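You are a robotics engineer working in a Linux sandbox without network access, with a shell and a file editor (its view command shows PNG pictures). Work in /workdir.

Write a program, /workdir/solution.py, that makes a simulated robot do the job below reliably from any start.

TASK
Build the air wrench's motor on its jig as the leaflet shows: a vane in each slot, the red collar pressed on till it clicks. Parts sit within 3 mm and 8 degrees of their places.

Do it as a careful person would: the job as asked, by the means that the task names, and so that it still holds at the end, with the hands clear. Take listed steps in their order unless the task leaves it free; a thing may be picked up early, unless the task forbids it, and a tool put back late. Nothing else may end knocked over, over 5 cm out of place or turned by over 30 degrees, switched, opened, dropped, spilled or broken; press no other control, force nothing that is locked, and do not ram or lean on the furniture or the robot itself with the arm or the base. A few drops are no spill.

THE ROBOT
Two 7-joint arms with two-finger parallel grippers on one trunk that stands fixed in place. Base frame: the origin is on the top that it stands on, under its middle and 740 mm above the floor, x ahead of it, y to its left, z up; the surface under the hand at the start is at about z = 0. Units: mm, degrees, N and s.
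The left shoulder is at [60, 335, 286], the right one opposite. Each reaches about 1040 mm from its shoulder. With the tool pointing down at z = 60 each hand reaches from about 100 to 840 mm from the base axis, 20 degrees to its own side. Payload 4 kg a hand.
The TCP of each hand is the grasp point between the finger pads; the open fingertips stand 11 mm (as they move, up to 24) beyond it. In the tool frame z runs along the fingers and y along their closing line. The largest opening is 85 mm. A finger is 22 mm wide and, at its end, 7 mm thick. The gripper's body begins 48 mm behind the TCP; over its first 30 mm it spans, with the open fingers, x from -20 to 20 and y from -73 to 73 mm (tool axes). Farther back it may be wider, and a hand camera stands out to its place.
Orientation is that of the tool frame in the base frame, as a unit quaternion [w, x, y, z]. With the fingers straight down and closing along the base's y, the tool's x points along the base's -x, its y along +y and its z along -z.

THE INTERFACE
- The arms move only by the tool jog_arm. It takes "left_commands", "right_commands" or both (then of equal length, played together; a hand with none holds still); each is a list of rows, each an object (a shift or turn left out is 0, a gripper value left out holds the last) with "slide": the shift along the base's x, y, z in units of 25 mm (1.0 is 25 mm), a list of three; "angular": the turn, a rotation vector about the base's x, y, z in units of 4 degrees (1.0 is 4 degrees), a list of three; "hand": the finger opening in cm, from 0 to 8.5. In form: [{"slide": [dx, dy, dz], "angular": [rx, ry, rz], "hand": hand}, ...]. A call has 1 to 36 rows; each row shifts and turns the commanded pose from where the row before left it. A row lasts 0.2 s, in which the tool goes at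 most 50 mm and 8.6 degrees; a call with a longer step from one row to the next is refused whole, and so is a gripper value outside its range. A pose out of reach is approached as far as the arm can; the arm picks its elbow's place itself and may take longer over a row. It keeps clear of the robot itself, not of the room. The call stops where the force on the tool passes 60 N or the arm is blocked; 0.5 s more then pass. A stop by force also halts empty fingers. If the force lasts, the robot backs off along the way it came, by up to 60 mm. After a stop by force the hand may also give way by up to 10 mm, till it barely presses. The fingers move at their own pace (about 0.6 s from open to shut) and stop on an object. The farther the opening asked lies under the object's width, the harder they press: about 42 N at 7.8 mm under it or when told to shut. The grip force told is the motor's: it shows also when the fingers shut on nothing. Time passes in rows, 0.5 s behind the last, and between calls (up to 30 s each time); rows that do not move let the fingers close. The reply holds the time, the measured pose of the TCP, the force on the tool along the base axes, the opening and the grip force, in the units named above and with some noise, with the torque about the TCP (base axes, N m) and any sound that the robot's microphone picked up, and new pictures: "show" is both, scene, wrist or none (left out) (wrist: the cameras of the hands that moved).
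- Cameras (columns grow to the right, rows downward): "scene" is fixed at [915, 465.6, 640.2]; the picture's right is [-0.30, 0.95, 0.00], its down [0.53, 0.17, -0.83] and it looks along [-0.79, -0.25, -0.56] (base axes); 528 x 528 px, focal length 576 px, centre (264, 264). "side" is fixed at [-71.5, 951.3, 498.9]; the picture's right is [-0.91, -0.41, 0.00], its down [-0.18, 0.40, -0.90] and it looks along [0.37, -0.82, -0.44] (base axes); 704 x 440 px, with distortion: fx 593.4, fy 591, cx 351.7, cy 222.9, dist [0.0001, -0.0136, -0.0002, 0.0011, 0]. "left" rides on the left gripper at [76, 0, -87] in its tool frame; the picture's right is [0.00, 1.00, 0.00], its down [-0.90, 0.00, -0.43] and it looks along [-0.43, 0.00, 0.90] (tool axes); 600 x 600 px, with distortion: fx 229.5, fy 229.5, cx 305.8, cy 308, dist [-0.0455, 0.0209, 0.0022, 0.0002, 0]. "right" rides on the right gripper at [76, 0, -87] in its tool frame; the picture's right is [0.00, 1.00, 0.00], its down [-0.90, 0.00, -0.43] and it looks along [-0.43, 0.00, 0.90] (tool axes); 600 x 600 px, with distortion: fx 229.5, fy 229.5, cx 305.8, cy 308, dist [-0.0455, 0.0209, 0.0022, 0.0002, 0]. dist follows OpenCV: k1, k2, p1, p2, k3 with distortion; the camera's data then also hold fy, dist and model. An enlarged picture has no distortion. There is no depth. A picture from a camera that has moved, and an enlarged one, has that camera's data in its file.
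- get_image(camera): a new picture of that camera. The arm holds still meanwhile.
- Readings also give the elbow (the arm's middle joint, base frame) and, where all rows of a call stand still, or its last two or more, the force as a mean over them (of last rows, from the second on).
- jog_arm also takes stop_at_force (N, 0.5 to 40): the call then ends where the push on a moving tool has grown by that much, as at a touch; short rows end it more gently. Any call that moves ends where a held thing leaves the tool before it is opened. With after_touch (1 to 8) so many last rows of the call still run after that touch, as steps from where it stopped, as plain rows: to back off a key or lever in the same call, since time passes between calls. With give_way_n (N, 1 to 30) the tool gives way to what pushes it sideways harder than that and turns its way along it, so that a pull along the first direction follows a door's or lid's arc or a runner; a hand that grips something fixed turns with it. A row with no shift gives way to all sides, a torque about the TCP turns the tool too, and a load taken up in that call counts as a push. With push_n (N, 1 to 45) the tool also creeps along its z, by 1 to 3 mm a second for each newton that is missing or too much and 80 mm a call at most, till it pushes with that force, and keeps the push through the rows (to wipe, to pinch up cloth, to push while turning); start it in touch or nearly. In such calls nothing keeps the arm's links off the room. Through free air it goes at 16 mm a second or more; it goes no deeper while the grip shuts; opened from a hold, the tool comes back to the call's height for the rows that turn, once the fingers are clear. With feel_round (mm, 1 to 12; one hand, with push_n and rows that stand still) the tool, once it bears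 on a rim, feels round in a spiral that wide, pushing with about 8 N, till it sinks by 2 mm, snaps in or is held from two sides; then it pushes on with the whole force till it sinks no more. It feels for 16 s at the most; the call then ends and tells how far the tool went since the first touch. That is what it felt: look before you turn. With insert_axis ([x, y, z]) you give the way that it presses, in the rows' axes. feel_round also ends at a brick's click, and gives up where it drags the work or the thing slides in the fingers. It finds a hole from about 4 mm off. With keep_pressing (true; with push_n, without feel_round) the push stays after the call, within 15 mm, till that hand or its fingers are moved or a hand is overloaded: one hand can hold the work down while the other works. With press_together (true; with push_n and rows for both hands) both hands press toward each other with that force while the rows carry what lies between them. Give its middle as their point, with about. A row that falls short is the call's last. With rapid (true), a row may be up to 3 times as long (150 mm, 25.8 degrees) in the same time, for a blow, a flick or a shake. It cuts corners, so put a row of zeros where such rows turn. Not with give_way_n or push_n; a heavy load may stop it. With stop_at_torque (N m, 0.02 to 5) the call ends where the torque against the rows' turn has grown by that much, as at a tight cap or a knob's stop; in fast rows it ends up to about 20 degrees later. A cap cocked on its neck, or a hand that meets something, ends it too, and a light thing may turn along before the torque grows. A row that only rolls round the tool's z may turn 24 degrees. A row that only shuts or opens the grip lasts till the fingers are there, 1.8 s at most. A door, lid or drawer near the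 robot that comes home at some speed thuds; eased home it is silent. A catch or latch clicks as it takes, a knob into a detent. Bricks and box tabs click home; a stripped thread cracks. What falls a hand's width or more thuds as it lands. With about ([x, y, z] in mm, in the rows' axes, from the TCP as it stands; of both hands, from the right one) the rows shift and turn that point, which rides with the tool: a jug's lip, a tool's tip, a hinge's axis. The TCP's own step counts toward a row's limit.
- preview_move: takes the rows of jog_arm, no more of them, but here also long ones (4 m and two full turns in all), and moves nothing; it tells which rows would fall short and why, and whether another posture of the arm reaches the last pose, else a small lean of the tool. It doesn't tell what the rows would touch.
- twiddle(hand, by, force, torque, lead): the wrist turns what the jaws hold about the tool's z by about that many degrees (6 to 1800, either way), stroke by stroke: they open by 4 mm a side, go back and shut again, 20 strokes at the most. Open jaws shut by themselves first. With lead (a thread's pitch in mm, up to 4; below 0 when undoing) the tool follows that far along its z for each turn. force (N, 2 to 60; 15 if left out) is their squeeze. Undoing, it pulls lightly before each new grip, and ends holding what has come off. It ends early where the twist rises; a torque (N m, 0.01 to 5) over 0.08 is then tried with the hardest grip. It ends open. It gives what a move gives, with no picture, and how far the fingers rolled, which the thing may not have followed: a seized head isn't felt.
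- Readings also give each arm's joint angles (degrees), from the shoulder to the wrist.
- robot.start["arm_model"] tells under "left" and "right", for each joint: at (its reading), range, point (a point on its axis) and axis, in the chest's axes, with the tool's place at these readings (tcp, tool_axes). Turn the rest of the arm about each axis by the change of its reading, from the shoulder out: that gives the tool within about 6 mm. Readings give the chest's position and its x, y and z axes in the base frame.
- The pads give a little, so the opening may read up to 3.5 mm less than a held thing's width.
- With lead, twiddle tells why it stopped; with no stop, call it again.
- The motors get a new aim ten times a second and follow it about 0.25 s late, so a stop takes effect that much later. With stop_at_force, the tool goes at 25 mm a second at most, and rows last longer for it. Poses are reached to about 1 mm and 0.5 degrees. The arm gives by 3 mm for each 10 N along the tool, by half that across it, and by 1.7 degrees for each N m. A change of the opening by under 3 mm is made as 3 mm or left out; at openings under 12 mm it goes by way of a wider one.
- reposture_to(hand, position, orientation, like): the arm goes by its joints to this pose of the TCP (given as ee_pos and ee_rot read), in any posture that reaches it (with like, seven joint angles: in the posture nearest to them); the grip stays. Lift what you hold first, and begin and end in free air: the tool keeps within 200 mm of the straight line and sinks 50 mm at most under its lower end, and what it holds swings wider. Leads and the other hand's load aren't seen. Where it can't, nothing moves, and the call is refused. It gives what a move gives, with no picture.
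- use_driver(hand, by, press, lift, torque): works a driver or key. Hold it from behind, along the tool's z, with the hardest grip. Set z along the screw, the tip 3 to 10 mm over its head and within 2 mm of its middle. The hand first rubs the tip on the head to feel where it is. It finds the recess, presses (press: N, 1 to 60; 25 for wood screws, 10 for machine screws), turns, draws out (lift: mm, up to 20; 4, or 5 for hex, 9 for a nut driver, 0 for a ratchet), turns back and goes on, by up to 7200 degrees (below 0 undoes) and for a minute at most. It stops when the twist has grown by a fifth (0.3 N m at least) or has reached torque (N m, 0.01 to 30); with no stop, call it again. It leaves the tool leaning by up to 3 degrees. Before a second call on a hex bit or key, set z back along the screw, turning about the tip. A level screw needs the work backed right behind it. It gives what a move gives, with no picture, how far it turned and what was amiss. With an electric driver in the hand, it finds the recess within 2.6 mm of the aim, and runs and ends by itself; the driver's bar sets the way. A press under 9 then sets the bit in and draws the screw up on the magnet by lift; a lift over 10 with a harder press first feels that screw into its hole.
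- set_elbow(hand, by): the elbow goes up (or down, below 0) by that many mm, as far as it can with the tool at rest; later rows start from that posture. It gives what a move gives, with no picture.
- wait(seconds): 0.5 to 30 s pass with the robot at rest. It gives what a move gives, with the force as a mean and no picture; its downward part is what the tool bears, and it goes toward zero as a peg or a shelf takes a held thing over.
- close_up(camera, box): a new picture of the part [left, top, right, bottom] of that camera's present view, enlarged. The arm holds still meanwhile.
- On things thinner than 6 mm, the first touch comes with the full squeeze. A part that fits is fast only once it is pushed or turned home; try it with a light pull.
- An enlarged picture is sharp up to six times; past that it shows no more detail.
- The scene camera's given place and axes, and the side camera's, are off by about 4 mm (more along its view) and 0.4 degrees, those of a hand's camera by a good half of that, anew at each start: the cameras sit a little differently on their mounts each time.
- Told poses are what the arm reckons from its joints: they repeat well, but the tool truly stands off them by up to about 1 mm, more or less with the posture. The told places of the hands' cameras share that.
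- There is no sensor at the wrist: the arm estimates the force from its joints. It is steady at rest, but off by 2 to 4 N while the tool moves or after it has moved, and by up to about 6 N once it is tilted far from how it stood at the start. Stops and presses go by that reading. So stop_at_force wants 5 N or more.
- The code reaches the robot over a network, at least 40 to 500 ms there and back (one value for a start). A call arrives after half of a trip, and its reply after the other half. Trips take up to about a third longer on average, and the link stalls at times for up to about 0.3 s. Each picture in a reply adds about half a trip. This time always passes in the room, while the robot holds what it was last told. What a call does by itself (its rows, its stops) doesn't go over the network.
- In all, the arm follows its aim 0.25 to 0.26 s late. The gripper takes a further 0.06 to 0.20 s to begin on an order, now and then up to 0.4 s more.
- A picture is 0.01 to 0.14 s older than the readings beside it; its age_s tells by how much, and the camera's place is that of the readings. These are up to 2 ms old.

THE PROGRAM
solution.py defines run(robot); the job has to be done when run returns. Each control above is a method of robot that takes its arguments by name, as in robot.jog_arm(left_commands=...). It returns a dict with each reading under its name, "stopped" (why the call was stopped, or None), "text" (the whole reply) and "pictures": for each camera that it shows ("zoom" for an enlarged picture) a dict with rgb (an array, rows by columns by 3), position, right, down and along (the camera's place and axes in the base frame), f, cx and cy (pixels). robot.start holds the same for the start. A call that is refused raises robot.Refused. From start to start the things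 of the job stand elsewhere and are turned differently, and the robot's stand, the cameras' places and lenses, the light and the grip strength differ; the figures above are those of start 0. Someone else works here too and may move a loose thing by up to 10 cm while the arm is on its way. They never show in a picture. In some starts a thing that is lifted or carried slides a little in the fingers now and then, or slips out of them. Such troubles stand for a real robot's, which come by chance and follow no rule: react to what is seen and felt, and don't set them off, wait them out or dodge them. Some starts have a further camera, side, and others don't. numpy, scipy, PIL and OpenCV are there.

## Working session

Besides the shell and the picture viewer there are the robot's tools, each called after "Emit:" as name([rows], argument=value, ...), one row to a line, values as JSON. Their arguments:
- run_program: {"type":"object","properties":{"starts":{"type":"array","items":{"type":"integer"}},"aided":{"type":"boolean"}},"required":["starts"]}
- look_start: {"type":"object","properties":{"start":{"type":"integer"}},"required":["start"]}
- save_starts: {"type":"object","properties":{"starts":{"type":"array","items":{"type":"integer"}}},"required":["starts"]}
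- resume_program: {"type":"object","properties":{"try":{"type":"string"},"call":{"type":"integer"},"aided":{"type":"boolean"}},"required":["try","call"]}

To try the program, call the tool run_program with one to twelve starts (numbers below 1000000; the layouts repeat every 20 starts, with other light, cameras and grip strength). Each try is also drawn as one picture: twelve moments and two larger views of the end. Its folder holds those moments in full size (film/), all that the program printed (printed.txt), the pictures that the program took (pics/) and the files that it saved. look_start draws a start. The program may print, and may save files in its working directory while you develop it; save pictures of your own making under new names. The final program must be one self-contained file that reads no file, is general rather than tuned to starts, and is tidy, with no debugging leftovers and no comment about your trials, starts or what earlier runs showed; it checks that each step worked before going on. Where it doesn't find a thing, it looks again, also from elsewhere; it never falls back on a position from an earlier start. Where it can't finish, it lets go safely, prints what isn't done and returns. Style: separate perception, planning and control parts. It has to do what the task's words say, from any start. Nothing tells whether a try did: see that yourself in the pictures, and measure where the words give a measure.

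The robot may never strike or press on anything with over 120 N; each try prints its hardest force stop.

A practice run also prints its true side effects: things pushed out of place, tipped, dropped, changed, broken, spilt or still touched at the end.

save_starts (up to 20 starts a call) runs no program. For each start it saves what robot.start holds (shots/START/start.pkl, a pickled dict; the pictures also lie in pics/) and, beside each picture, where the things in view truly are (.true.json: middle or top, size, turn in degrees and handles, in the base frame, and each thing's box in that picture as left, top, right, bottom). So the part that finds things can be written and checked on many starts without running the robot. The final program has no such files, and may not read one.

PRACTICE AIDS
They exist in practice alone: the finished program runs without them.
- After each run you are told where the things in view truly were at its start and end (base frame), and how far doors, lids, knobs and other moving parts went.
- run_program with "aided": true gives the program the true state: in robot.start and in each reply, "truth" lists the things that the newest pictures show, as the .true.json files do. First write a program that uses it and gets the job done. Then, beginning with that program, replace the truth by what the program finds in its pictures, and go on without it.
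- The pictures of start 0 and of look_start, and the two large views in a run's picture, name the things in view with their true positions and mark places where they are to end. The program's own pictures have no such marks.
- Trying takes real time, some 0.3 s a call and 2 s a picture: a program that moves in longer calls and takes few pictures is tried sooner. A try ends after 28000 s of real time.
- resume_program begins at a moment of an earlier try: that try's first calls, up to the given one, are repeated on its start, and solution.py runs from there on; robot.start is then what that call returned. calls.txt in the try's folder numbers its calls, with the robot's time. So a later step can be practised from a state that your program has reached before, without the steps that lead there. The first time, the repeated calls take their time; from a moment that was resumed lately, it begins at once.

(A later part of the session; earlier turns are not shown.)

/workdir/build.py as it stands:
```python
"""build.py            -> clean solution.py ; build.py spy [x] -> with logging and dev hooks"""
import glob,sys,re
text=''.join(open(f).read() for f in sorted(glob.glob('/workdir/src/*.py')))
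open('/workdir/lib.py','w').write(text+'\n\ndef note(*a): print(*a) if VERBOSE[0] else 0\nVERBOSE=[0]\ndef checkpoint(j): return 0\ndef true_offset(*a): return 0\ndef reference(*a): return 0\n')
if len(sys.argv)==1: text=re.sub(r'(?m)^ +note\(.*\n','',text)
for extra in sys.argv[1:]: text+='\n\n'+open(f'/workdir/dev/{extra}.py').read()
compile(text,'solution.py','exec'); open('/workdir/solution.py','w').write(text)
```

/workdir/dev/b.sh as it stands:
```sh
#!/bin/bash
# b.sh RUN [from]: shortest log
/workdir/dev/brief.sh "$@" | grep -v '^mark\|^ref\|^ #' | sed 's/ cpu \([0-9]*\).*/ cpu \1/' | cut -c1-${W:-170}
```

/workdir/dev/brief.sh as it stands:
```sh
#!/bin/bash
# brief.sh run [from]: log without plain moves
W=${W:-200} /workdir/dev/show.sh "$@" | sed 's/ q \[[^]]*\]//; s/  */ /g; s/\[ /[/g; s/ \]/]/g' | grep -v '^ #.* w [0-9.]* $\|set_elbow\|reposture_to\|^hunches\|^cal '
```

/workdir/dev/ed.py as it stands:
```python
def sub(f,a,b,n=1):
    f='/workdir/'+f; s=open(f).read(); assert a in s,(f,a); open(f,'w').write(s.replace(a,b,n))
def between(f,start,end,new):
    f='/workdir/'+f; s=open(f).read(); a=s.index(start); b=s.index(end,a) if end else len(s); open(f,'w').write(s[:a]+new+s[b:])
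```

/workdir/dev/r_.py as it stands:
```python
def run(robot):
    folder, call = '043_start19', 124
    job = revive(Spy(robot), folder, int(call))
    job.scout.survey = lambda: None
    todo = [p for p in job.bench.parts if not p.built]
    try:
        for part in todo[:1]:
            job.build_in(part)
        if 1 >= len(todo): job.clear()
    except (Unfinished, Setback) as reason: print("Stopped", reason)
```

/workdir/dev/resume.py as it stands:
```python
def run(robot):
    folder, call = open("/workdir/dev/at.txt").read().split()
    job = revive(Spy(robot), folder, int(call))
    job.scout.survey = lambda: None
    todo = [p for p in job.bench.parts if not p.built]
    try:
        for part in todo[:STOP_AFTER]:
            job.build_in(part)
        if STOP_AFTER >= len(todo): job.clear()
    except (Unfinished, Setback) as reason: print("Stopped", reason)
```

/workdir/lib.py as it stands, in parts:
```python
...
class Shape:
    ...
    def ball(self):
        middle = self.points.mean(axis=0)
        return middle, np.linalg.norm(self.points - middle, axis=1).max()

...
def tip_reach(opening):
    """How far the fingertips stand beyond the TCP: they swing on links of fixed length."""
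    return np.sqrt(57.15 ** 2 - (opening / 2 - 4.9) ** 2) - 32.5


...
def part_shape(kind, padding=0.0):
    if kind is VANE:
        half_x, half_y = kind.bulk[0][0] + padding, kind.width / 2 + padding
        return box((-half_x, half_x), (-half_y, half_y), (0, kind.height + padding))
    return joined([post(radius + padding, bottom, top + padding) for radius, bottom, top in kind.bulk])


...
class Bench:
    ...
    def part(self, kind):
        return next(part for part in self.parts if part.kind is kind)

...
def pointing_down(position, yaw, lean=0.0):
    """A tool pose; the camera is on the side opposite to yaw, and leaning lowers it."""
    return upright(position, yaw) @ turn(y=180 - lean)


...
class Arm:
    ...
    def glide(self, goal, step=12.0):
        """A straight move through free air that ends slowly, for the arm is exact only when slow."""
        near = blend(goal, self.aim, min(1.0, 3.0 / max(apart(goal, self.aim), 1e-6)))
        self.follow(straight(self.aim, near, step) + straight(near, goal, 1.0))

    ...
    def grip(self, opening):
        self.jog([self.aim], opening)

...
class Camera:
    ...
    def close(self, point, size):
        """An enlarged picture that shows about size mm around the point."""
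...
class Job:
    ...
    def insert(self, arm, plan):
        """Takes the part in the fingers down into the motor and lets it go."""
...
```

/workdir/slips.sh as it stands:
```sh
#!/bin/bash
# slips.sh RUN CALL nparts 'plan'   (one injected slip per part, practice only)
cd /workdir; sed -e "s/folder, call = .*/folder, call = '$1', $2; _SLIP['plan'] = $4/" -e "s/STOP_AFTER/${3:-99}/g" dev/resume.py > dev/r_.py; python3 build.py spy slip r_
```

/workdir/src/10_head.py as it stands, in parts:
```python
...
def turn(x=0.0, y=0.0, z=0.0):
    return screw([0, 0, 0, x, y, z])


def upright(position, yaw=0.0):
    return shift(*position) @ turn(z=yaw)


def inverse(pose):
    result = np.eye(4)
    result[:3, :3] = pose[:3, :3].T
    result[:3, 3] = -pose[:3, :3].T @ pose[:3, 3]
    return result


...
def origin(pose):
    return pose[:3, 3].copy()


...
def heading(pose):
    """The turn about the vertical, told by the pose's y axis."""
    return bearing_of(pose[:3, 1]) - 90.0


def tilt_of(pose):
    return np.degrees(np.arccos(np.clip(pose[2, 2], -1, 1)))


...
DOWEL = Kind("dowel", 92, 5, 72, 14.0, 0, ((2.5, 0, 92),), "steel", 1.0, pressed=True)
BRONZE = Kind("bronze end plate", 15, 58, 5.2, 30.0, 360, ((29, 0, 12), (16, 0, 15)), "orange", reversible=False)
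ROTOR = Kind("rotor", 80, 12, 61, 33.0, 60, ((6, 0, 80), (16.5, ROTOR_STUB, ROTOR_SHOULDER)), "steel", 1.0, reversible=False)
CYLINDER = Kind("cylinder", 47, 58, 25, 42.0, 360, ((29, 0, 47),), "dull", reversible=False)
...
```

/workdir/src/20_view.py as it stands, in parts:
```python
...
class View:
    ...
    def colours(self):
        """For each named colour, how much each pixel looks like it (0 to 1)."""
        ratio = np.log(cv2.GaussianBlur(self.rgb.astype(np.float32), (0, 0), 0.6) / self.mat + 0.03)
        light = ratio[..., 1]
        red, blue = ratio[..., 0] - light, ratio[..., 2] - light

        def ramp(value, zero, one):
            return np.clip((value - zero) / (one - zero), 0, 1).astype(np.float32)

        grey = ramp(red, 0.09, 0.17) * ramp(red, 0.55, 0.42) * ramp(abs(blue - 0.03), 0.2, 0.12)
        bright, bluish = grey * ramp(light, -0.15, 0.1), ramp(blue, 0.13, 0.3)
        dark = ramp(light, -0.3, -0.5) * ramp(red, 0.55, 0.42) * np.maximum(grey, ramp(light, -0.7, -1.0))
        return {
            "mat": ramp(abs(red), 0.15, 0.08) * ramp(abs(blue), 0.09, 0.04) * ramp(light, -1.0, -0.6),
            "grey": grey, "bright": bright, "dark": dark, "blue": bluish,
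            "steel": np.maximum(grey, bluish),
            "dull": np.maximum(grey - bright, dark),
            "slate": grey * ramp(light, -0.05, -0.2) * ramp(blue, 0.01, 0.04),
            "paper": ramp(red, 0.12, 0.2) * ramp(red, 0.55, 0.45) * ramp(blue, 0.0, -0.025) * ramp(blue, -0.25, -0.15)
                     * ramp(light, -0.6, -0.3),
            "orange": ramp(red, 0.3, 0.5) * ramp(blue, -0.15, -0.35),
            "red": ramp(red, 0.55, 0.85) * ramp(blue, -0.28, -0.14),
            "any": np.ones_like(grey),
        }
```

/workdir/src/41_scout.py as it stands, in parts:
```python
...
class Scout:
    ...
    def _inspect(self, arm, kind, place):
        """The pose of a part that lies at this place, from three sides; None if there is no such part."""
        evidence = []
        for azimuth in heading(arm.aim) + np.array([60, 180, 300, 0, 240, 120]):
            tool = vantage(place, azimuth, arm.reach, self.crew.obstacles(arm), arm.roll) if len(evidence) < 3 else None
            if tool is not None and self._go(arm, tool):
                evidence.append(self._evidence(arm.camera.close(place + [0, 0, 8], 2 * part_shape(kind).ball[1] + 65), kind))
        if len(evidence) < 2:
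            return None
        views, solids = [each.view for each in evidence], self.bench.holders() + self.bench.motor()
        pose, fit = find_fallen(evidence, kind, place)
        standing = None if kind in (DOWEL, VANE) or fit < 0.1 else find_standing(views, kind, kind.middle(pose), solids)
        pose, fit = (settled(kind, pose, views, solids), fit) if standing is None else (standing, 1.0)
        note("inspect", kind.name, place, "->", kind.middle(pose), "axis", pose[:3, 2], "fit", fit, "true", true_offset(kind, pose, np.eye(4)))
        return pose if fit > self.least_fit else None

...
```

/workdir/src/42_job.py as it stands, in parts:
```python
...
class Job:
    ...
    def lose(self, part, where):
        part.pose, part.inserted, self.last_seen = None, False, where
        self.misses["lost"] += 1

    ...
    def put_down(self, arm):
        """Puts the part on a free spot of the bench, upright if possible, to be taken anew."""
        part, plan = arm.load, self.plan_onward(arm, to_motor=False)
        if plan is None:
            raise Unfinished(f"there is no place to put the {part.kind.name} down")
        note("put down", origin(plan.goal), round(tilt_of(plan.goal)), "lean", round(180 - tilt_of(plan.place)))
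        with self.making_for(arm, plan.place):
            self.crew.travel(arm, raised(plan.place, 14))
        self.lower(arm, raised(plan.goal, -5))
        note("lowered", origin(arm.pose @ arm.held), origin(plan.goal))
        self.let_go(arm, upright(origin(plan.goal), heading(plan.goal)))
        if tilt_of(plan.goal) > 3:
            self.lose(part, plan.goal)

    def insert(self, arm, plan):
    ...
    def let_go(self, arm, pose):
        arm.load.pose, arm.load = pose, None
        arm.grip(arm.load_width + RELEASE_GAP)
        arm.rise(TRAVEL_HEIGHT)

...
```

View /workdir/v/a.png

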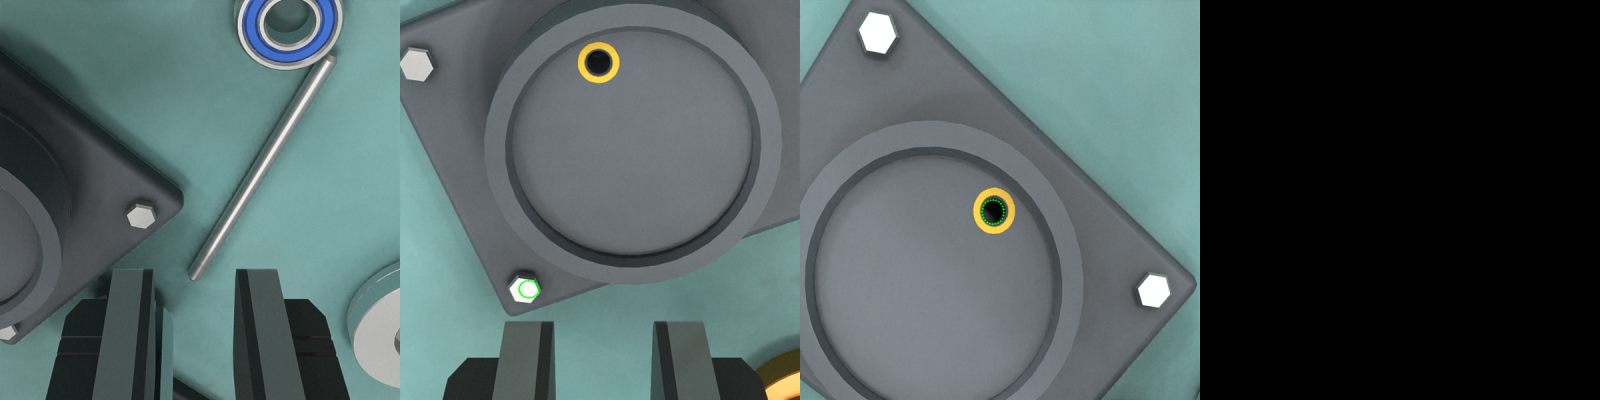

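```bash
cd /workdir && sed -n '118,128p' runs/044_start19/calls.txt; sed -n '118,126p' runs/043_start19/calls.txt
```

```text
118 170.0 s jog_arm
119 171.9 s jog_arm
120 173.6 s jog_arm
121 175.3 s jog_arm
122 175.4 s close_up
123 177.8 s jog_arm
124 179.1 s jog_arm
125 179.3 s close_up
126 179.6 s preview_move
127 182.5 s jog_arm
128 182.7 s preview_move
118 175.2 s jog_arm
119 177.1 s jog_arm
120 178.8 s jog_arm
121 180.8 s jog_arm
122 181.0 s close_up
123 182.6 s jog_arm
124 183.7 s jog_arm
125 183.9 s preview_move
126 187.7 s jog_arm
```

```bash
cd /workdir; ./slips.sh 025_start1 62 4 '[("over",28),("far",45),("far",25),("far",45)]'
```

```text
(no output)
```

Emit:
resume_program(try="025_start1", call=62, aided=true)

```text
start 1: the program ran to its end; ended at 620 s after 326 calls; force stops 0; side effects: none; picture: runs/045_start1/film.png
truly, at the start (base frame, mm): long dowel middle [365.0, 310.0, 54.0], turned -90.0 degrees; bronze end plate middle [158.0, 142.0, 8.0], turned 23.0 degrees; slotted rotor middle [206.0, 450.0, 40.0], turned -36.0 degrees; motor cylinder middle [424.0, 164.0, 24.0], turned -157.0 degrees; fibre vane middle [250.0, 40.0, 30.0], turned -90.0 degrees; fibre vane middle [250.0, 10.0, 30.0], turned -90.0 degrees; fibre vane middle [250.0, -20.0, 30.0], turned -90.0 degrees; fibre vane middle [250.0, -50.0, 30.0], turned -90.0 degrees; fibre vane middle [250.0, -80.0, 30.0], turned -90.0 degrees; fibre vane middle [250.0, -110.0, 30.0], turned -90.0 degrees; alloy end plate middle [290.0, -256.0, 6.0], turned 174.0 degrees; rotor bearing middle [369.0, -10.0, 4.0], turned 85.0 degrees; snap collar middle [97.0, -42.0, 5.0], turned 149.0 degrees; leaflet middle [591.0, 134.0, 133.0], turned -86.0 degrees
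truly, at the end (base frame, mm): 
dowel: it slipped out of the fingers
bronze end plate: it slipped out of the fingers
bronze end plate: there is no way to take it
bronze end plate: there is no way to take it
bronze end plate: there is no way to take it
bronze end plate: there is no way to take it
bronze end plate: there is no way to take it
bronze end plate: there is no way to take it
bronze end plate: there is no way to take it
bronze end plate: there is no way to take it
bronze end plate: there is no way to take it
bronze end plate: there is no way to take it
bronze end plate: there is no way to take it
bronze end plate: there is no way to take it
bronze end plate: there is no way to take it
bronze end plate: there is no way to take it
bronze end plate: there is no way to take it
bronze end plate: there is no way to take it
bronze end plate: there is no way to take it
bronze end plate: there is no way to take it
bronze end plate: there is no way to take it
Stopped the bronze end plate won't go in
```

```bash
cd /workdir && W=200 dev/b.sh 045 | grep -v "^suspects \[\]" | head -70
```

```text
== dowel 0.0 @62 cpu 0
plan left 2.0 lean 0 0 width 5 19.0 goal [317.86 160.23 14.] 0
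confirm [365.57 310.13 8.] 89.97 was [365.88 310.91 8.] 89.97 fit 1.0 colours 1.0
hold [-1.84 0.28 97.45] moved [-0.73 0.28 0.85] [-0. -0.57 -0.] fit 0.96 true ([-0.3,0.7,-1.4],0) tilt 0.44
== INJECTED dowel over 28 from [24. -0. 28.] -> [([23,0,73],0)]
SETBACK it slipped out of the fingers
== dowel 0.0 @86 cpu 2
hold [-1.53 0.16 99.46] moved [0.31 -0.12 2.01] [0. 0.23 -0.] fit 0.91 true ([-0.2,0.6,-0.8],0) tilt 0.28
lowered [318.27 160.03 24.64] [318.29 160.02 14.]
touch 11.06
pressed -1.14 False
seat [-1.31 1.17 0.] [0. 0. 0.] fit 1.0 colours 1.0
== bronze end plate 0.0 @114 cpu 2
plan right 11.5 lean 0 0 width 58 72.0 goal [294.86 160.17 30.] 0
confirm [158.11 142.83 0.] -246.52 was [158.67 142.97 0.] -246.91 fit 0.85 colours 1.0
hold [3.73 0.14 24.83] moved [0.04 0.14 -0.09] [-0.18 0.26 0.07] fit 0.92 true ([0.1,0.4,-0.2],0) tilt 0.31
== INJECTED bronze end plate far 45 from [-43. 1. 115.] -> [([-158,19,8],180)]
SETBACK it slipped out of the fingers
== bronze end plate 0.0 @138 cpu 4
recognise bronze end plate 0.1 [147.98 178.25 0.] [135.8 179.24 0.] -189 fit 0.15 colours 0.08
recognise bronze end plate 0.87 [136.39 179.02 0.] [136.65 179.63 0.] -189 fit 0.31 colours 0.91
recognise bronze end plate 0.14 [154.39 215.02 0.] [159.72 205.68 0.] -84 fit 0.06 colours 0.24
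suspects [('bronz',[136.0,179.0,0.0])]
inspect bronze end plate [136.44 178.72 0.] -> [136.7 179.13 7.5] axis [0. -0. -1.] fit 1.0 true ([0.3,-0.1,0.5],180)
shove right [175.59 154.38 25.44] [154.38 175.6 25.44]
SETBACK there is no way to take it
== bronze end plate 0.0 @165 cpu 18
suspects [('bronz',[117.0,198.0,0.0])]
inspect bronze end plate [117.23 198.4 0.] -> [116.48 194.79 7.5] axis [0. -0. -1.] fit 1.0 true ([0.5,0.2,0.5],180)
shove right [155.37 170.04 25.44] [134.16 191.26 25.44]
SETBACK there is no way to take it
== bronze end plate 0.0 @183 cpu 28
suspects [('bronz',[95.0,211.0,-0.0])]
inspect bronze end plate [94.64 211.13 -0.] -> [96.13 210. 7.5] axis [0. -0. -1.] fit 1.0 true ([20.9,-15.0,0.5],180)
SETBACK there is no way to take it
== bronze end plate 0.0 @196 cpu 37
suspects [('bronz',[95.0,212.0,-0.0])]
inspect bronze end plate [94.9 211.87 -0.] -> [96.21 209.97 7.5] axis [0. -0. -1.] fit 1.0 true ([20.8,-15.0,0.5],180)
SETBACK there is no way to take it
== bronze end plate 0.0 @208 cpu 46
suspects [('bronz',[95.0,211.0,0.0])]
inspect bronze end plate [94.88 211.4 0.] -> [96.08 209.91 7.5] axis [0. -0. -1.] fit 1.0 true ([20.9,-14.9,0.5],180)
SETBACK there is no way to take it
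== bronze end plate 0.0 @220 cpu 56
suspects [('bronz',[95.0,212.0,-0.0])]
inspect bronze end plate [94.68 211.65 -0.] -> [96.21 209.91 7.5] axis [0. -0. -1.] fit 1.0 true ([20.8,-14.9,0.5],180)
SETBACK there is no way to take it
== bronze end plate 0.0 @232 cpu 65
suspects [('bronz',[95.0,211.0,-0.0])]
inspect bronze end plate [94.86 211.46 -0.] -> [96.27 209.88 7.5] axis [0. -0. -1.] fit 1.0 true ([20.7,-14.9,0.5],180)
SETBACK there is no way to take it
== bronze end plate 0.0 @244 cpu 74
suspects [('bronz',[95.0,212.0,0.0])]
inspect bronze end plate [94.83 211.86 0.] -> [96.1 209.98 7.5] axis [0. -0. -1.] fit 1.0 true ([20.9,-15.0,0.5],180)
SETBACK there is no way to take it
== bronze end plate 0.0 @256 cpu 84
suspects [('bronz',[95.0,211.0,0.0])]
inspect bronze end plate [95. 211.17 0.] -> [96.33 209.92 7.5] axis [0. -0. -1.] fit 1.0 true ([20.7,-14.9,0.5],180)
SETBACK there is no way to take it
== bronze end plate 0.0 @268 cpu 94
suspects [('bronz',[94.0,211.0,-0.0])]
inspect bronze end plate [94.27 211.28 -0.] -> [96.16 209.87 7.5] axis [0. -0. -1.] fit 1.0 true ([20.8,-14.9,0.5],180)
SETBACK there is no way to take it
== bronze end plate 0.0 @280 cpu 104
suspects [('bronz',[95.0,211.0,-0.0])]
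inspect bronze end plate [94.93 211.42 -0.] -> [96.19 209.97 7.5] axis [0. -0. -1.] fit 1.0 true ([20.8,-15.0,0.5],180)
SETBACK there is no way to take it
== bronze end plate 0.0 @292 cpu 113
suspects [('bronz',[95.0,211.0,-0.0])]
inspect bronze end plate [94.99 211.42 -0.] -> [96.21 209.95 7.5] axis [0. -0. -1.] fit 1.0 true ([20.8,-14.9,0.5],180)
```

```bash
cd /workdir && cat dev/plan_test.py
```

```text
import sys; sys.path.insert(0,'/workdir/dev')
from tools import *
N={DOWEL:'long dowel',BRONZE:'bronze end plate',ROTOR:'slotted rotor',CYLINDER:'motor cylinder',ALLOY:'alloy end plate',BEARING:'rotor bearing',COLLAR:'snap collar'}
reaches={'left':Reach([60,330,286]),'right':Reach([60,-330,286])}
def bench_of(s):
    T,jig=truth(s); b=Bench([r.shoulder for r in reaches.values()])
    L=T['leaflet']
    b.fixtures=dict(jig=jig,leaflet=upright([*L['centre'][:2],0],L['yaw']+90)@shift(-96.5))
    b.enter('rack',jig@shift(-45,-195)); b.enter('stand',jig@shift(70,180))
    for p in b.parts:
        if p.kind not in (VANE,DOWEL):
            t=T[N[p.kind]]; p.pose=upright([*t['centre'][:2],0],t['yaw']+90)
            if t['tilt']>45: p.pose=upright([*t['centre'][:2],16.5],t['yaw'])@turn(y=90)@shift(z=-40)
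    return b
def text(b,p,t):
    if t is None: return 'NONE'
    body=hand_shape(t.grasp.width)+part_shape(p.kind).at(t.grasp.held); r=reaches[t.side]
    ok=route(r,raised(t.grasp.tool,20),r.roll(t.grasp.tool),raised(t.place,14),body,b.things(p),True)
    return f"{t.side[0]}{t.cost:.0f}"+(f"/l{180-tilt_of(t.grasp.tool):.0f},{180-tilt_of(t.place):.0f}" if tilt_of(t.grasp.tool)<179 else '')+('B' if t.goal[2,3]<13 or tilt_of(t.goal)>3 else '')+(f"t{tilt_of(t.goal):.0f}" if tilt_of(t.goal)>3 else '')+('^' if t.goal[2,3]>70 and p.kind is VANE else '')+('e' if t.grasp.width==p.kind.height else '')+('' if ok else '/NOROUTE')
if __name__=='__main__':
  mode=sys.argv[1]
  for s in map(int,sys.argv[2:]):
    b=bench_of(s); side=None; out=[]; t0=time.time(); rng=np.random.default_rng(s)
    for p in b.parts:
        if mode=='plain':
            t=Planner(b,p,reaches,side,[]).from_bench(); out.append(p.kind.name[:4]+':'+text(b,p,t)); side=t.side if t else side
        elif p.kind.name.startswith(mode) and p.angle in (0,30):
            home=p.pose
            for k in range(10):
                while True:
                    at=origin(blend(home,b.jig,rng.random()))+rng.normal(size=3)*25
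                    pose=upright([*at[:2],0],rng.uniform(0,360))@turn(y=180 if p.kind.flat and k%2 else 90)@turn(z=90*(p.kind is VANE and k%3>0))@shift(z=-p.kind.height/2)
                    p.pose=raised(pose,-part_shape(p.kind).at(pose).bottom)
                    if part_shape(p.kind).at(p.pose).gaps(b.things(p)).min()>0: break
                t=Planner(b,p,reaches,side,[]).from_bench(); out.append(text(b,p,t)+(f'(gap{part_shape(p.kind).at(p.pose).gaps(b.things(p)).min():.0f})' if t is None else ''))
        p.pose=b.seat(p); p.built=True
    print(s,' '.join(out),f'{time.time()-t0:.0f}s',flush=True)
```

```bash
cd /workdir && python3 - <<'E'
import sys; sys.path.insert(0,'dev')
from ed import *
between('src/31_plans.py','''    The part is turned about the closing line of the fingers: best''','''        turned = turn(*((end''','''    The part is turned about the closing line of the fingers: best till it is upright, else till it will tip
    upright by itself, else onto its side, else not at all. An upright one is turned as it will be built in.
    """
    axis, tilt = pose[:3, 2], tilt_of(pose)
    signed = np.degrees(np.arctan2(np.cross([0, 0, 1], axis) @ closing, axis[2]))
    tipping = [end for end in (20, 45, 68) if end < max(tilt - 15, 50)] if kind.flat else [15] * (kind is CYLINDER)
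    ends = [(0.0, 0.0)] * (kind is not DOWEL) + [(8 + end / 6, end * sense) for end in tipping for sense in (1, -1)]
    if tilt > (120 if kind.flat else 3) or kind is DOWEL:
        ends += [(28.0, 90.0), (28.0, -90.0)]
    if tilt > 120 and kind.period == 360:
        ends += [(50.0, 180.0)]
    for dislike, end in ends if abs(axis @ closing) < 0.7 else [(25.0, signed)]:
''')
E
python3 build.py; (python3 dev/plan_test.py bronze 1 4 12 > /tmp/a.txt & python3 dev/plan_test.py alloy 0 2 16 >/tmp/b.txt; wait; cat /tmp/a.txt /tmp/b.txt)
```

```text
1 r23/l10,35Bt45 r42/l25,65Bt90 r25/l35,35Bt20 r36/l45,45Bt90 r19/l35,35Bt20 l37/l35,55Bt90 r23/l10,35Bt45 l37/l35,55Bt90 r23/l10,35Bt45 r36/l45,45Bt90 30s
4 NONE(gap20) r48/l25,65Bt90 r28Bt45 r41/l45,45Bt90 r27/l10,35Bt45 r40/l45,45Bt90 r28Bt45 r45/l25,65Bt90 r34/l10,35Bt45 r40/l45,45Bt90 17s
12 r18/l35,35Bt20 l36/l45,45Bt90 r22/l10,35Bt45 r36/l45,45Bt90 l24/l10,35Bt45 r36/l45,45Bt90 l20/l35,35Bt20 r35/l45,45Bt90 r18/l35,35Bt20 r37/l45,45Bt90 39s
0 r17/l35,35Bt20 r35/l55,35Bt90 r17/l35,35Bt20 l34/l45,45Bt90 l17/l35,35Bt20 r35/l45,45Bt90 r17/l35,35Bt20 l35/l45,45Bt90 r17/l35,35Bt20 r36/l55,35Bt90 51s
2 l17/l35,35Bt20 r35/l45,45Bt90 l17/l35,35Bt20 l34/l45,45Bt90 l16/l35,35Bt20 r34/l45,45Bt90 r23Bt45 l34/l45,45Bt90 l16/l35,35Bt20 r35/l45,45Bt90 55s
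16 r28/l25,47Bt68 l37/l45,45Bt90 NONE(gap20) l43/l25,65Bt90 r22/l25,20Bt45 r56Bt180 r23/l10,55Bt45 r38/l35,55Bt90 l22/l10,35Bt45 r56/l10,10Bt180 14s
```

```bash
cd /workdir && ./slips.sh 045_start1 138 3 '[None,("far",25),("far",45)]'
```

```text
(no output)
```

Emit:
resume_program(try="045_start1", call=138, aided=true)

```text
start 1: the program ran to its end; ended at 525 s after 207 calls; force stops 0; side effects: none; picture: runs/046_start1/film.png
truly, at the start (base frame, mm): long dowel middle [365.0, 310.0, 54.0], turned -90.0 degrees; bronze end plate middle [158.0, 142.0, 8.0], turned 23.0 degrees; slotted rotor middle [206.0, 450.0, 40.0], turned -36.0 degrees; motor cylinder middle [424.0, 164.0, 24.0], turned -157.0 degrees; fibre vane middle [250.0, 40.0, 30.0], turned -90.0 degrees; fibre vane middle [250.0, 10.0, 30.0], turned -90.0 degrees; fibre vane middle [250.0, -20.0, 30.0], turned -90.0 degrees; fibre vane middle [250.0, -50.0, 30.0], turned -90.0 degrees; fibre vane middle [250.0, -80.0, 30.0], turned -90.0 degrees; fibre vane middle [250.0, -110.0, 30.0], turned -90.0 degrees; alloy end plate middle [290.0, -256.0, 6.0], turned 174.0 degrees; rotor bearing middle [369.0, -10.0, 4.0], turned 85.0 degrees; snap collar middle [97.0, -42.0, 5.0], turned 149.0 degrees; leaflet middle [591.0, 134.0, 133.0], turned -86.0 degrees
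truly, at the end (base frame, mm): long dowel middle [317.0, 161.0, 60.0], turned -121.0 degrees; bronze end plate middle [440.0, -82.0, 29.0], turned 30.0 degrees; slotted rotor middle [206.0, 450.0, 40.0], turned -36.0 degrees; motor cylinder middle [424.0, 164.0, 24.0], turned -157.0 degrees; fibre vane middle [250.0, 40.0, 30.0], turned -90.0 degrees; alloy end plate middle [290.0, -256.0, 6.0], turned 174.0 degrees; rotor bearing middle [369.0, -10.0, 4.0], turned 85.0 degrees; snap collar middle [97.0, -42.0, 5.0], turned 149.0 degrees
Stopped can't find the bronze end plate
```

```bash
cd /workdir && W=200 dev/b.sh 046 | grep -v "^suspects\|^recogn" | head -60
```

```text
== bronze end plate 0.0 @138 cpu 0
inspect bronze end plate [136.11 178.91 -0.] -> [136.5 179.27 7.5] axis [0. -0. -1.] fit 1.0 true ([0.5,-0.3,0.5],180)
plan right 34.3 lean 45 45 width 58 72.0 goal [371.82 -113.14 29.] 90
put down [371.82 -113.14 29.] 90 lean 45
lowered [372.41 -112.68 28.7] [371.82 -113.14 29.]
== bronze end plate 0.0 @173 cpu 13
inspect bronze end plate [433.29 -86.96 -0.] -> [447.26 -78.17 37.2] axis [0.48 -0.88 0.] fit 0.14 true ([-7.3,-3.8,-8.2],90)
inspect bronze end plate [459.19 -70.42 0.] -> [433.44 -83.03 41.67] axis [-0.38 0.9 -0.22] fit -0.14 true ([6.6,1.0,-12.7],90)
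inspect bronze end plate [445.81 -71.04 0.] -> [447.16 -82.42 37.06] axis [-0.46 0.83 -0.31] fit 0.01 true ([-7.2,0.4,-8.1],90)
inspect bronze end plate [427.82 -61.73 -0.] -> [443.99 -81.9 49.35] axis [0.34 -0.63 -0.7] fit 0.06 true ([-4.0,-0.1,-20.3],90)
inspect bronze end plate [429.35 -89.4 0.] -> [453.23 -77.7 49.44] axis [0.26 -0.9 -0.35] fit -0.05 true ([-13.2,-4.3,-20.4],90)
```

```bash
cd /workdir && python3 dev/fallen_test.py 046 | cut -c1-150
```

```text
start1 157 bronz fit 0.72 (was 0.72) S raw tilt 14 tilt 180.0 dir -270 | true ([0.5, -0.3, 0.5], 180, -100.0) 6.0s
start1 186 bronz fit 0.14 (was 0.14) - raw tilt 92 tilt 90.0 dir -62 | true ([-7.3, -3.8, -8.2], 90, 30.0) 5.8s
start1 196 bronz fit -0.14 (was -0.14) - raw tilt 77 tilt 102.6 dir 113 | true ([6.6, 1.0, -12.7], 90, 30.0) 5.4s
start1 253 bronz fit 0.01 (was 0.01) - raw tilt 108 tilt 108.4 dir 119 | true ([-7.2, 0.4, -8.1], 90, 30.0) 5.2s
start1 272 bronz fit 0.06 (was 0.06) - raw tilt 46 tilt 134.3 dir -62 | true ([-4.0, -0.1, -20.3], 90, 30.0) 5.1s
start1 291 bronz fit -0.05 (was -0.05) - raw tilt 70 tilt 110.2 dir -74 | true ([-13.2, -4.3, -20.4], 90, 30.0) 5.1s
```

View /workdir/v/a.png

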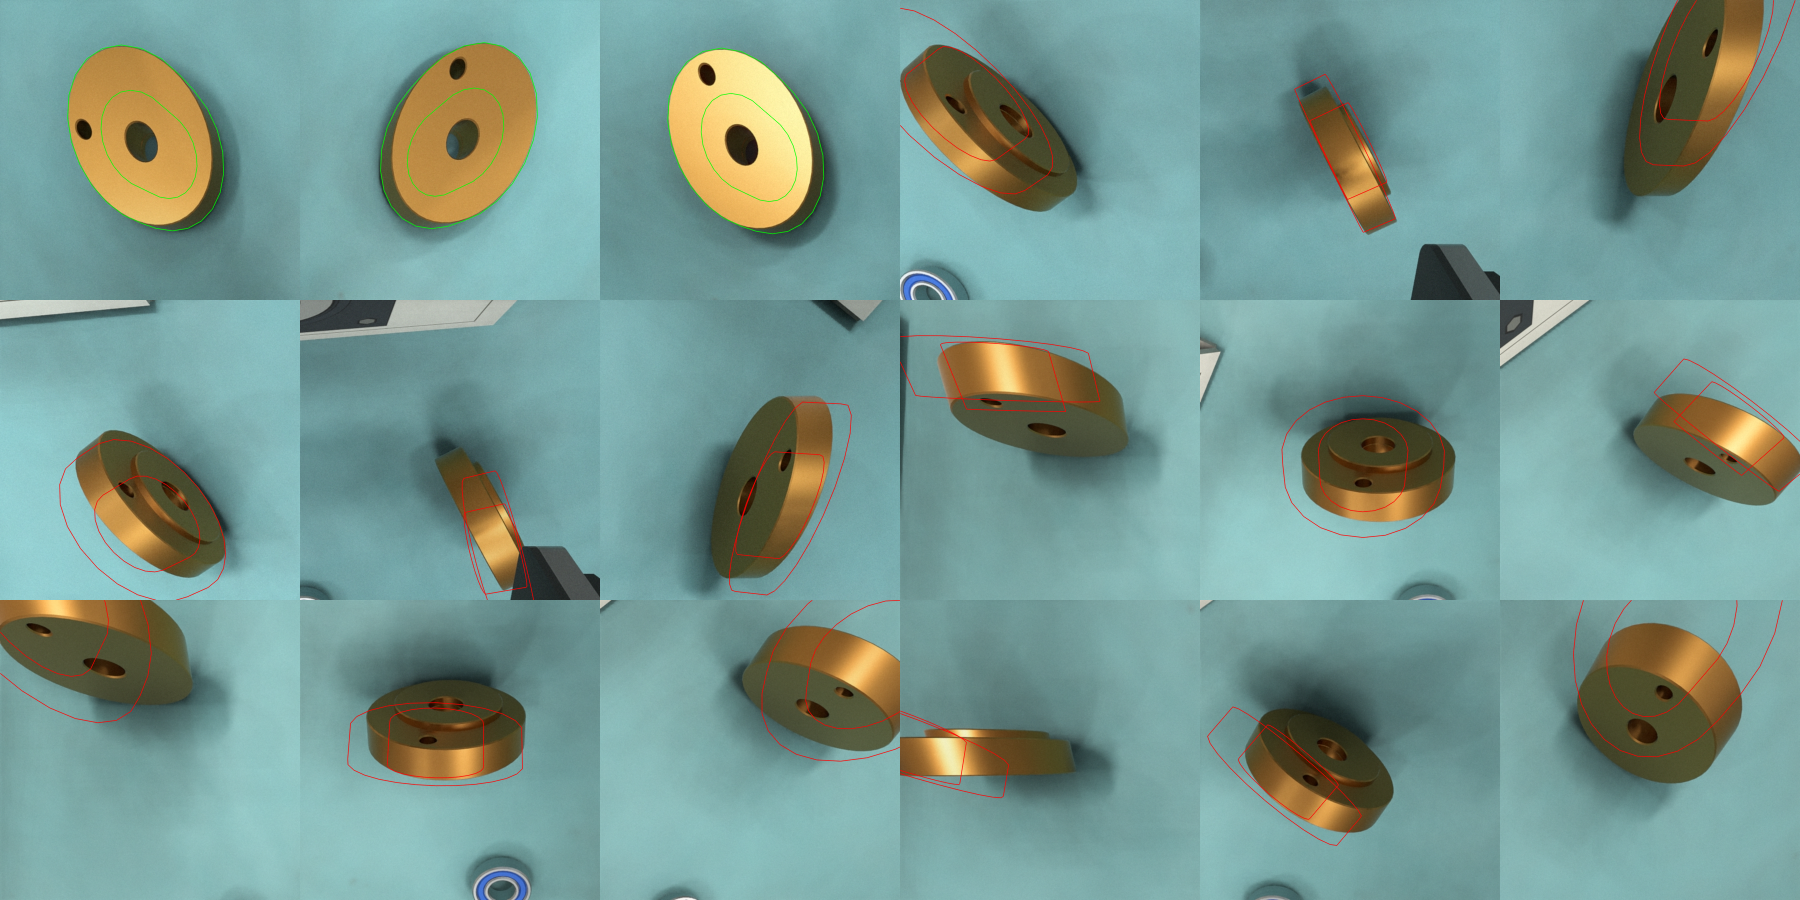

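```bash
cd /workdir && python3 - <<'E'
import sys; sys.path.insert(0,'dev')
from ed import *
sub('src/20_view.py','''            "red": ramp''','''            "bronze": ramp(blue, -0.15, -0.35),    # orange, or olive where it mirrors the mat
            "red": ramp''')
sub('src/10_head.py','(16, 0, 15)), "orange", rev','(16, 0, 15)), "bronze", rev')
sub('src/41_scout.py','''        evidence = []
        for azimuth''','''        evidence, girth = [], max(kind.bulk)[0]
        middle, size = place + [0, 0, 5 + girth / 2], 2 * part_shape(kind).ball[1] + girth + 60
        for azimuth''')
sub('src/41_scout.py','arm.camera.close(place + [0, 0, 8], 2 * part_shape(kind).ball[1] + 65)','arm.camera.close(middle, size)')
sub('src/42_job.py','''        self.let_go(arm, upright(origin(plan.goal), heading(plan.goal)))
        if tilt_of(plan.goal) > 3:
            self.lose(part, plan.goal)
''','''        if part.kind.period == 360 and abs(tilt_of(plan.goal) - 90) < 3 and tilt_of(plan.place) < 160:
            self.regrip(arm, plan.goal)
            return
        self.let_go(arm, upright(origin(plan.goal), heading(plan.goal)))
        if tilt_of(plan.goal) > 3:
            self.lose(part, plan.goal)

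    def regrip(self, arm, pose):
        """Takes a new, upright hold of a round part that rests on its rim. The fingers keep it from rolling away."""
        part, arm.load = arm.load, None
        tool = pointing_down(part.kind.middle(pose) + [0, 0, tip_reach(arm.load_width) - 4], heading(arm.aim))
        self.lose(part, pose)
        arm.grip(arm.load_width + 6)
        arm.glide(tool, 4)
        arm.grip(0)
        part.pose, arm.load, arm.held = pose, part, inverse(tool) @ pose
''')
E
./slips.sh 045_start1 138 3 '[None,("far",25),("far",45)]'; python3 dev/fallen_test.py 046 | cut -c1-150
```

```text
start1 157 bronz fit 0.89 (was 0.72) S raw tilt 3 tilt 180.0 dir -270 | true ([0.5, -0.3, 0.5], 180, -100.0) 5.2s
start1 186 bronz fit 0.28 (was 0.14) - raw tilt 42 tilt 137.8 dir 91 | true ([-2.9, 2.4, 4.0], 90, 30.0) 5.3s
start1 196 bronz fit 0.32 (was -0.14) - raw tilt 37 tilt 142.9 dir 98 | true ([-2.6, 3.0, 5.5], 90, 30.0) 5.4s
start1 253 bronz fit 0.34 (was 0.01) - raw tilt 56 tilt 124.4 dir 116 | true ([-1.1, 3.4, 0.8], 90, 30.0) 5.5s
start1 272 bronz fit 0.42 (was 0.06) - raw tilt 27 tilt 153.4 dir -33 | true ([-4.0, 5.2, -5.5], 90, 30.0) 5.8s
start1 291 bronz fit 0.23 (was -0.05) - raw tilt 40 tilt 140.1 dir 139 | true ([-1.4, 4.6, 4.7], 90, 30.0) 5.5s
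```

Emit:
resume_program(try="045_start1", call=138, aided=true)

```text
start 1: the program ran to its end; ended at 516 s after 203 calls; force stops 0; side effects: none; picture: runs/047_start1/film.png
truly, at the start (base frame, mm): long dowel middle [365.0, 310.0, 54.0], turned -90.0 degrees; bronze end plate middle [158.0, 142.0, 8.0], turned 23.0 degrees; slotted rotor middle [206.0, 450.0, 40.0], turned -36.0 degrees; motor cylinder middle [424.0, 164.0, 24.0], turned -157.0 degrees; fibre vane middle [250.0, 40.0, 30.0], turned -90.0 degrees; fibre vane middle [250.0, 10.0, 30.0], turned -90.0 degrees; fibre vane middle [250.0, -20.0, 30.0], turned -90.0 degrees; fibre vane middle [250.0, -50.0, 30.0], turned -90.0 degrees; fibre vane middle [250.0, -80.0, 30.0], turned -90.0 degrees; fibre vane middle [250.0, -110.0, 30.0], turned -90.0 degrees; alloy end plate middle [290.0, -256.0, 6.0], turned 174.0 degrees; rotor bearing middle [369.0, -10.0, 4.0], turned 85.0 degrees; snap collar middle [97.0, -42.0, 5.0], turned 149.0 degrees; leaflet middle [591.0, 134.0, 133.0], turned -86.0 degrees
truly, at the end (base frame, mm): long dowel middle [318.0, 160.0, 60.0], turned -121.0 degrees; bronze end plate middle [295.0, 160.0, 38.0], turned -90.0 degrees; slotted rotor middle [296.0, 160.0, 73.0], turned -90.0 degrees; motor cylinder middle [295.0, 160.0, 66.0], turned -90.0 degrees; fibre vane middle [250.0, 40.0, 30.0], turned -90.0 degrees; fibre vane middle [250.0, 10.0, 30.0], turned -90.0 degrees; fibre vane middle [250.0, -20.0, 30.0], turned -90.0 degrees; fibre vane middle [250.0, -50.0, 30.0], turned -90.0 degrees; fibre vane middle [250.0, -80.0, 30.0], turned -90.0 degrees; fibre vane middle [250.0, -110.0, 30.0], turned -90.0 degrees;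 alloy end plate middle [290.0, -256.0, 6.0], turned 174.0 degrees; rotor bearing middle [490.0, 6.0, 4.0], turned 72.0 degrees; snap collar middle [97.0, -42.0, 5.0], turned 149.0 degrees; leaflet middle [591.0, 134.0, 133.0], turned -85.0 degrees
rotor: the right arm didn't get through: out of reach
rotor: it slipped out of the fingers
cylinder: it slipped out of the fingers
```

```bash
cd /workdir && W=200 dev/b.sh 047 | grep -v "^suspects\|^recogn" | head -60
```

```text
== bronze end plate 0.0 @138 cpu 0
inspect bronze end plate [131.96 176.48 0.] -> [136.36 179.58 7.5] axis [0. -0. -1.] fit 1.0 true ([0.6,-0.6,0.5],180)
plan right 34.3 lean 45 45 width 58 72.0 goal [371.82 -113.14 29.] 90
put down [371.82 -113.14 29.] 90 lean 45
lowered [372.38 -113.18 28.31] [371.82 -113.14 29.]
== bronze end plate 0.0 @169 cpu 13
put down [378.96 -115.53 20.51] 45 lean 45
lowered [378.7 -115.53 20.08] [378.96 -115.53 20.51]
== bronze end plate 0.0 @175 cpu 14
inspect bronze end plate [389.26 -114.76 0.] -> [389.17 -114.5 7.5] axis [0. 0. 1.] fit 1.0 true ([-0.2,-0.5,0.5],0)
plan right 9.8 lean 0 0 width 58 72.0 goal [294.86 160.17 30.] 0
confirm [389.51 -114.89 0.] -184.43 was [389.17 -114.5 0.] -184.61 fit 0.93 colours 0.97
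hold [-3.55 -0.05 24.65] moved [0.08 -0.05 -0.13] [-0.06 0.57 -0.16] fit 0.86 true ([-1.3,0.1,0.6],0) tilt 0.61
hold [-4.32 -0.18 25.22] moved [-0.77 -0.13 0.57] [-0.17 -0.54 0.18] fit 0.91 true ([-0.5,0.1,-0.9],1) tilt 0.7
hold [-4.31 0.26 25.38] moved [0.01 0.44 0.16] [0.21 0.05 0.1] fit 0.87 true ([0.1,-0.4,-1.0],0) tilt 0.08
lowered [295.23 160.36 29.52] [294.58 160.04 30.]
seat [-0.18 0.01 0.41] [0.13 0.48 0.07] fit 0.99 colours 0.7
== rotor 30 @214 cpu 23
plan right 12.8 lean 20 20 width 12 26.0 goal [294.86 160.17 33.] 0
SETBACK the right arm didn't get through: out of reach
== rotor 30 @218 cpu 24
plan left 13.4 lean 10 10 width 12 26.0 goal [294.86 160.17 33.] 0
confirm [206.49 450.4 0.] 24.39 was [206.61 449.95 0.] 24.46 fit 0.98 colours 0.62
hold [9.77 -0.92 87.8] moved [-0.87 -0.92 0.93] [0.32 0.41 -0.44] fit 0.91 true ([0.2,-0.2,-1.4],0) tilt 0.67
== INJECTED rotor far 25 from [-22. 0. 114.] -> [([-21,-1,85],0),([74,-170,4],0)]
SETBACK it slipped out of the fingers
== rotor 30 @241 cpu 25
inspect rotor [258.84 169.5 10.] -> [274.18 159.33 85.] axis [0. 0. 1.] fit 1.0 true ([-0.2,-0.3,0.0],0)
plan left 0.5 lean 0 0 width 12 26.0 goal [294.86 160.17 33.] 0
confirm [274.43 159.26 45.] -29.31 was [274.18 159.33 45.] -29.35 fit 0.99 colours 0.77
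hold [-1.07 -0.12 85.88] moved [-0.49 -0.12 0.68] [0.13 -0.44 0.11] fit 0.96 true ([-0.1,0.1,-0.1],0) tilt 0.46
lowered [296.02 159.6 32.72] [295.39 159.84 33.]
seat [1. -1.24 -0.13] [0.07 0.01 -0.11] fit 1.0 colours 0.78
== cylinder 0.0 @275 cpu 34
plan left 2.9 lean 0 0 width 58 72.0 goal [294.86 160.17 42.] 0
confirm [425.42 164.02 0.] -66.59 was [424.41 164.12 0.] -67.93 fit 0.93 colours 0.84
hold [-1.46 0.49 45.02] moved [-1.35 0.49 0.82] [0.15 -0.79 0.56] fit 0.95 true ([0.0,-0.1,-0.4],0) tilt 0.81
== INJECTED cylinder far 45 from [1. -43. 121.] -> [([48,-219,24],0)]
SETBACK it slipped out of the fingers
== cylinder 0.0 @296 cpu 35
inspect cylinder [347.18 -84.28 -0.] -> [343.18 -59.5 23.5] axis [0. 0. 1.] fit 1.0 true ([-0.2,0.5,0.5],0)
plan left 2.2 lean 0 0 width 58 72.0 goal [294.86 160.17 42.] 0
confirm [342.63 -59.67 0.] -33.99 was [343.18 -59.5 0.] -34.12 fit 0.97 colours 1.0
hold [-0.64 0.18 45.26] moved [-0.42 0.18 0.56] [0.18 -0.85 -0.15] fit 0.88 true ([-0.5,-0.2,-0.8],0) tilt 0.85
hold [-0.56 -0.07 44.81] moved [0.07 -0.24 -0.45] [0.04 0.15 0.18] fit 0.83 true ([-0.5,0.6,-0.7],1) tilt 0.25
hold [-0.63 0.44 45.11] moved [-0.07 0.5 0.29] [-0.15 -0.14 -0.28] fit 0.93 true ([-0.3,-0.1,-1.0],1) tilt 0.07
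hold [-0.43 0.09 44.87] moved [0.2 -0.34 -0.24] [0.02 0.42 0.68] fit 0.85 true ([-0.7,-0.2,-0.7],1) tilt 0.25
lowered [295.81 160.22 41.83] [295.56 160.05 42.]
seat [0.78 0.01 0.06] [0.34 -0.11 -0.53] fit 0.98 colours 0.98
```

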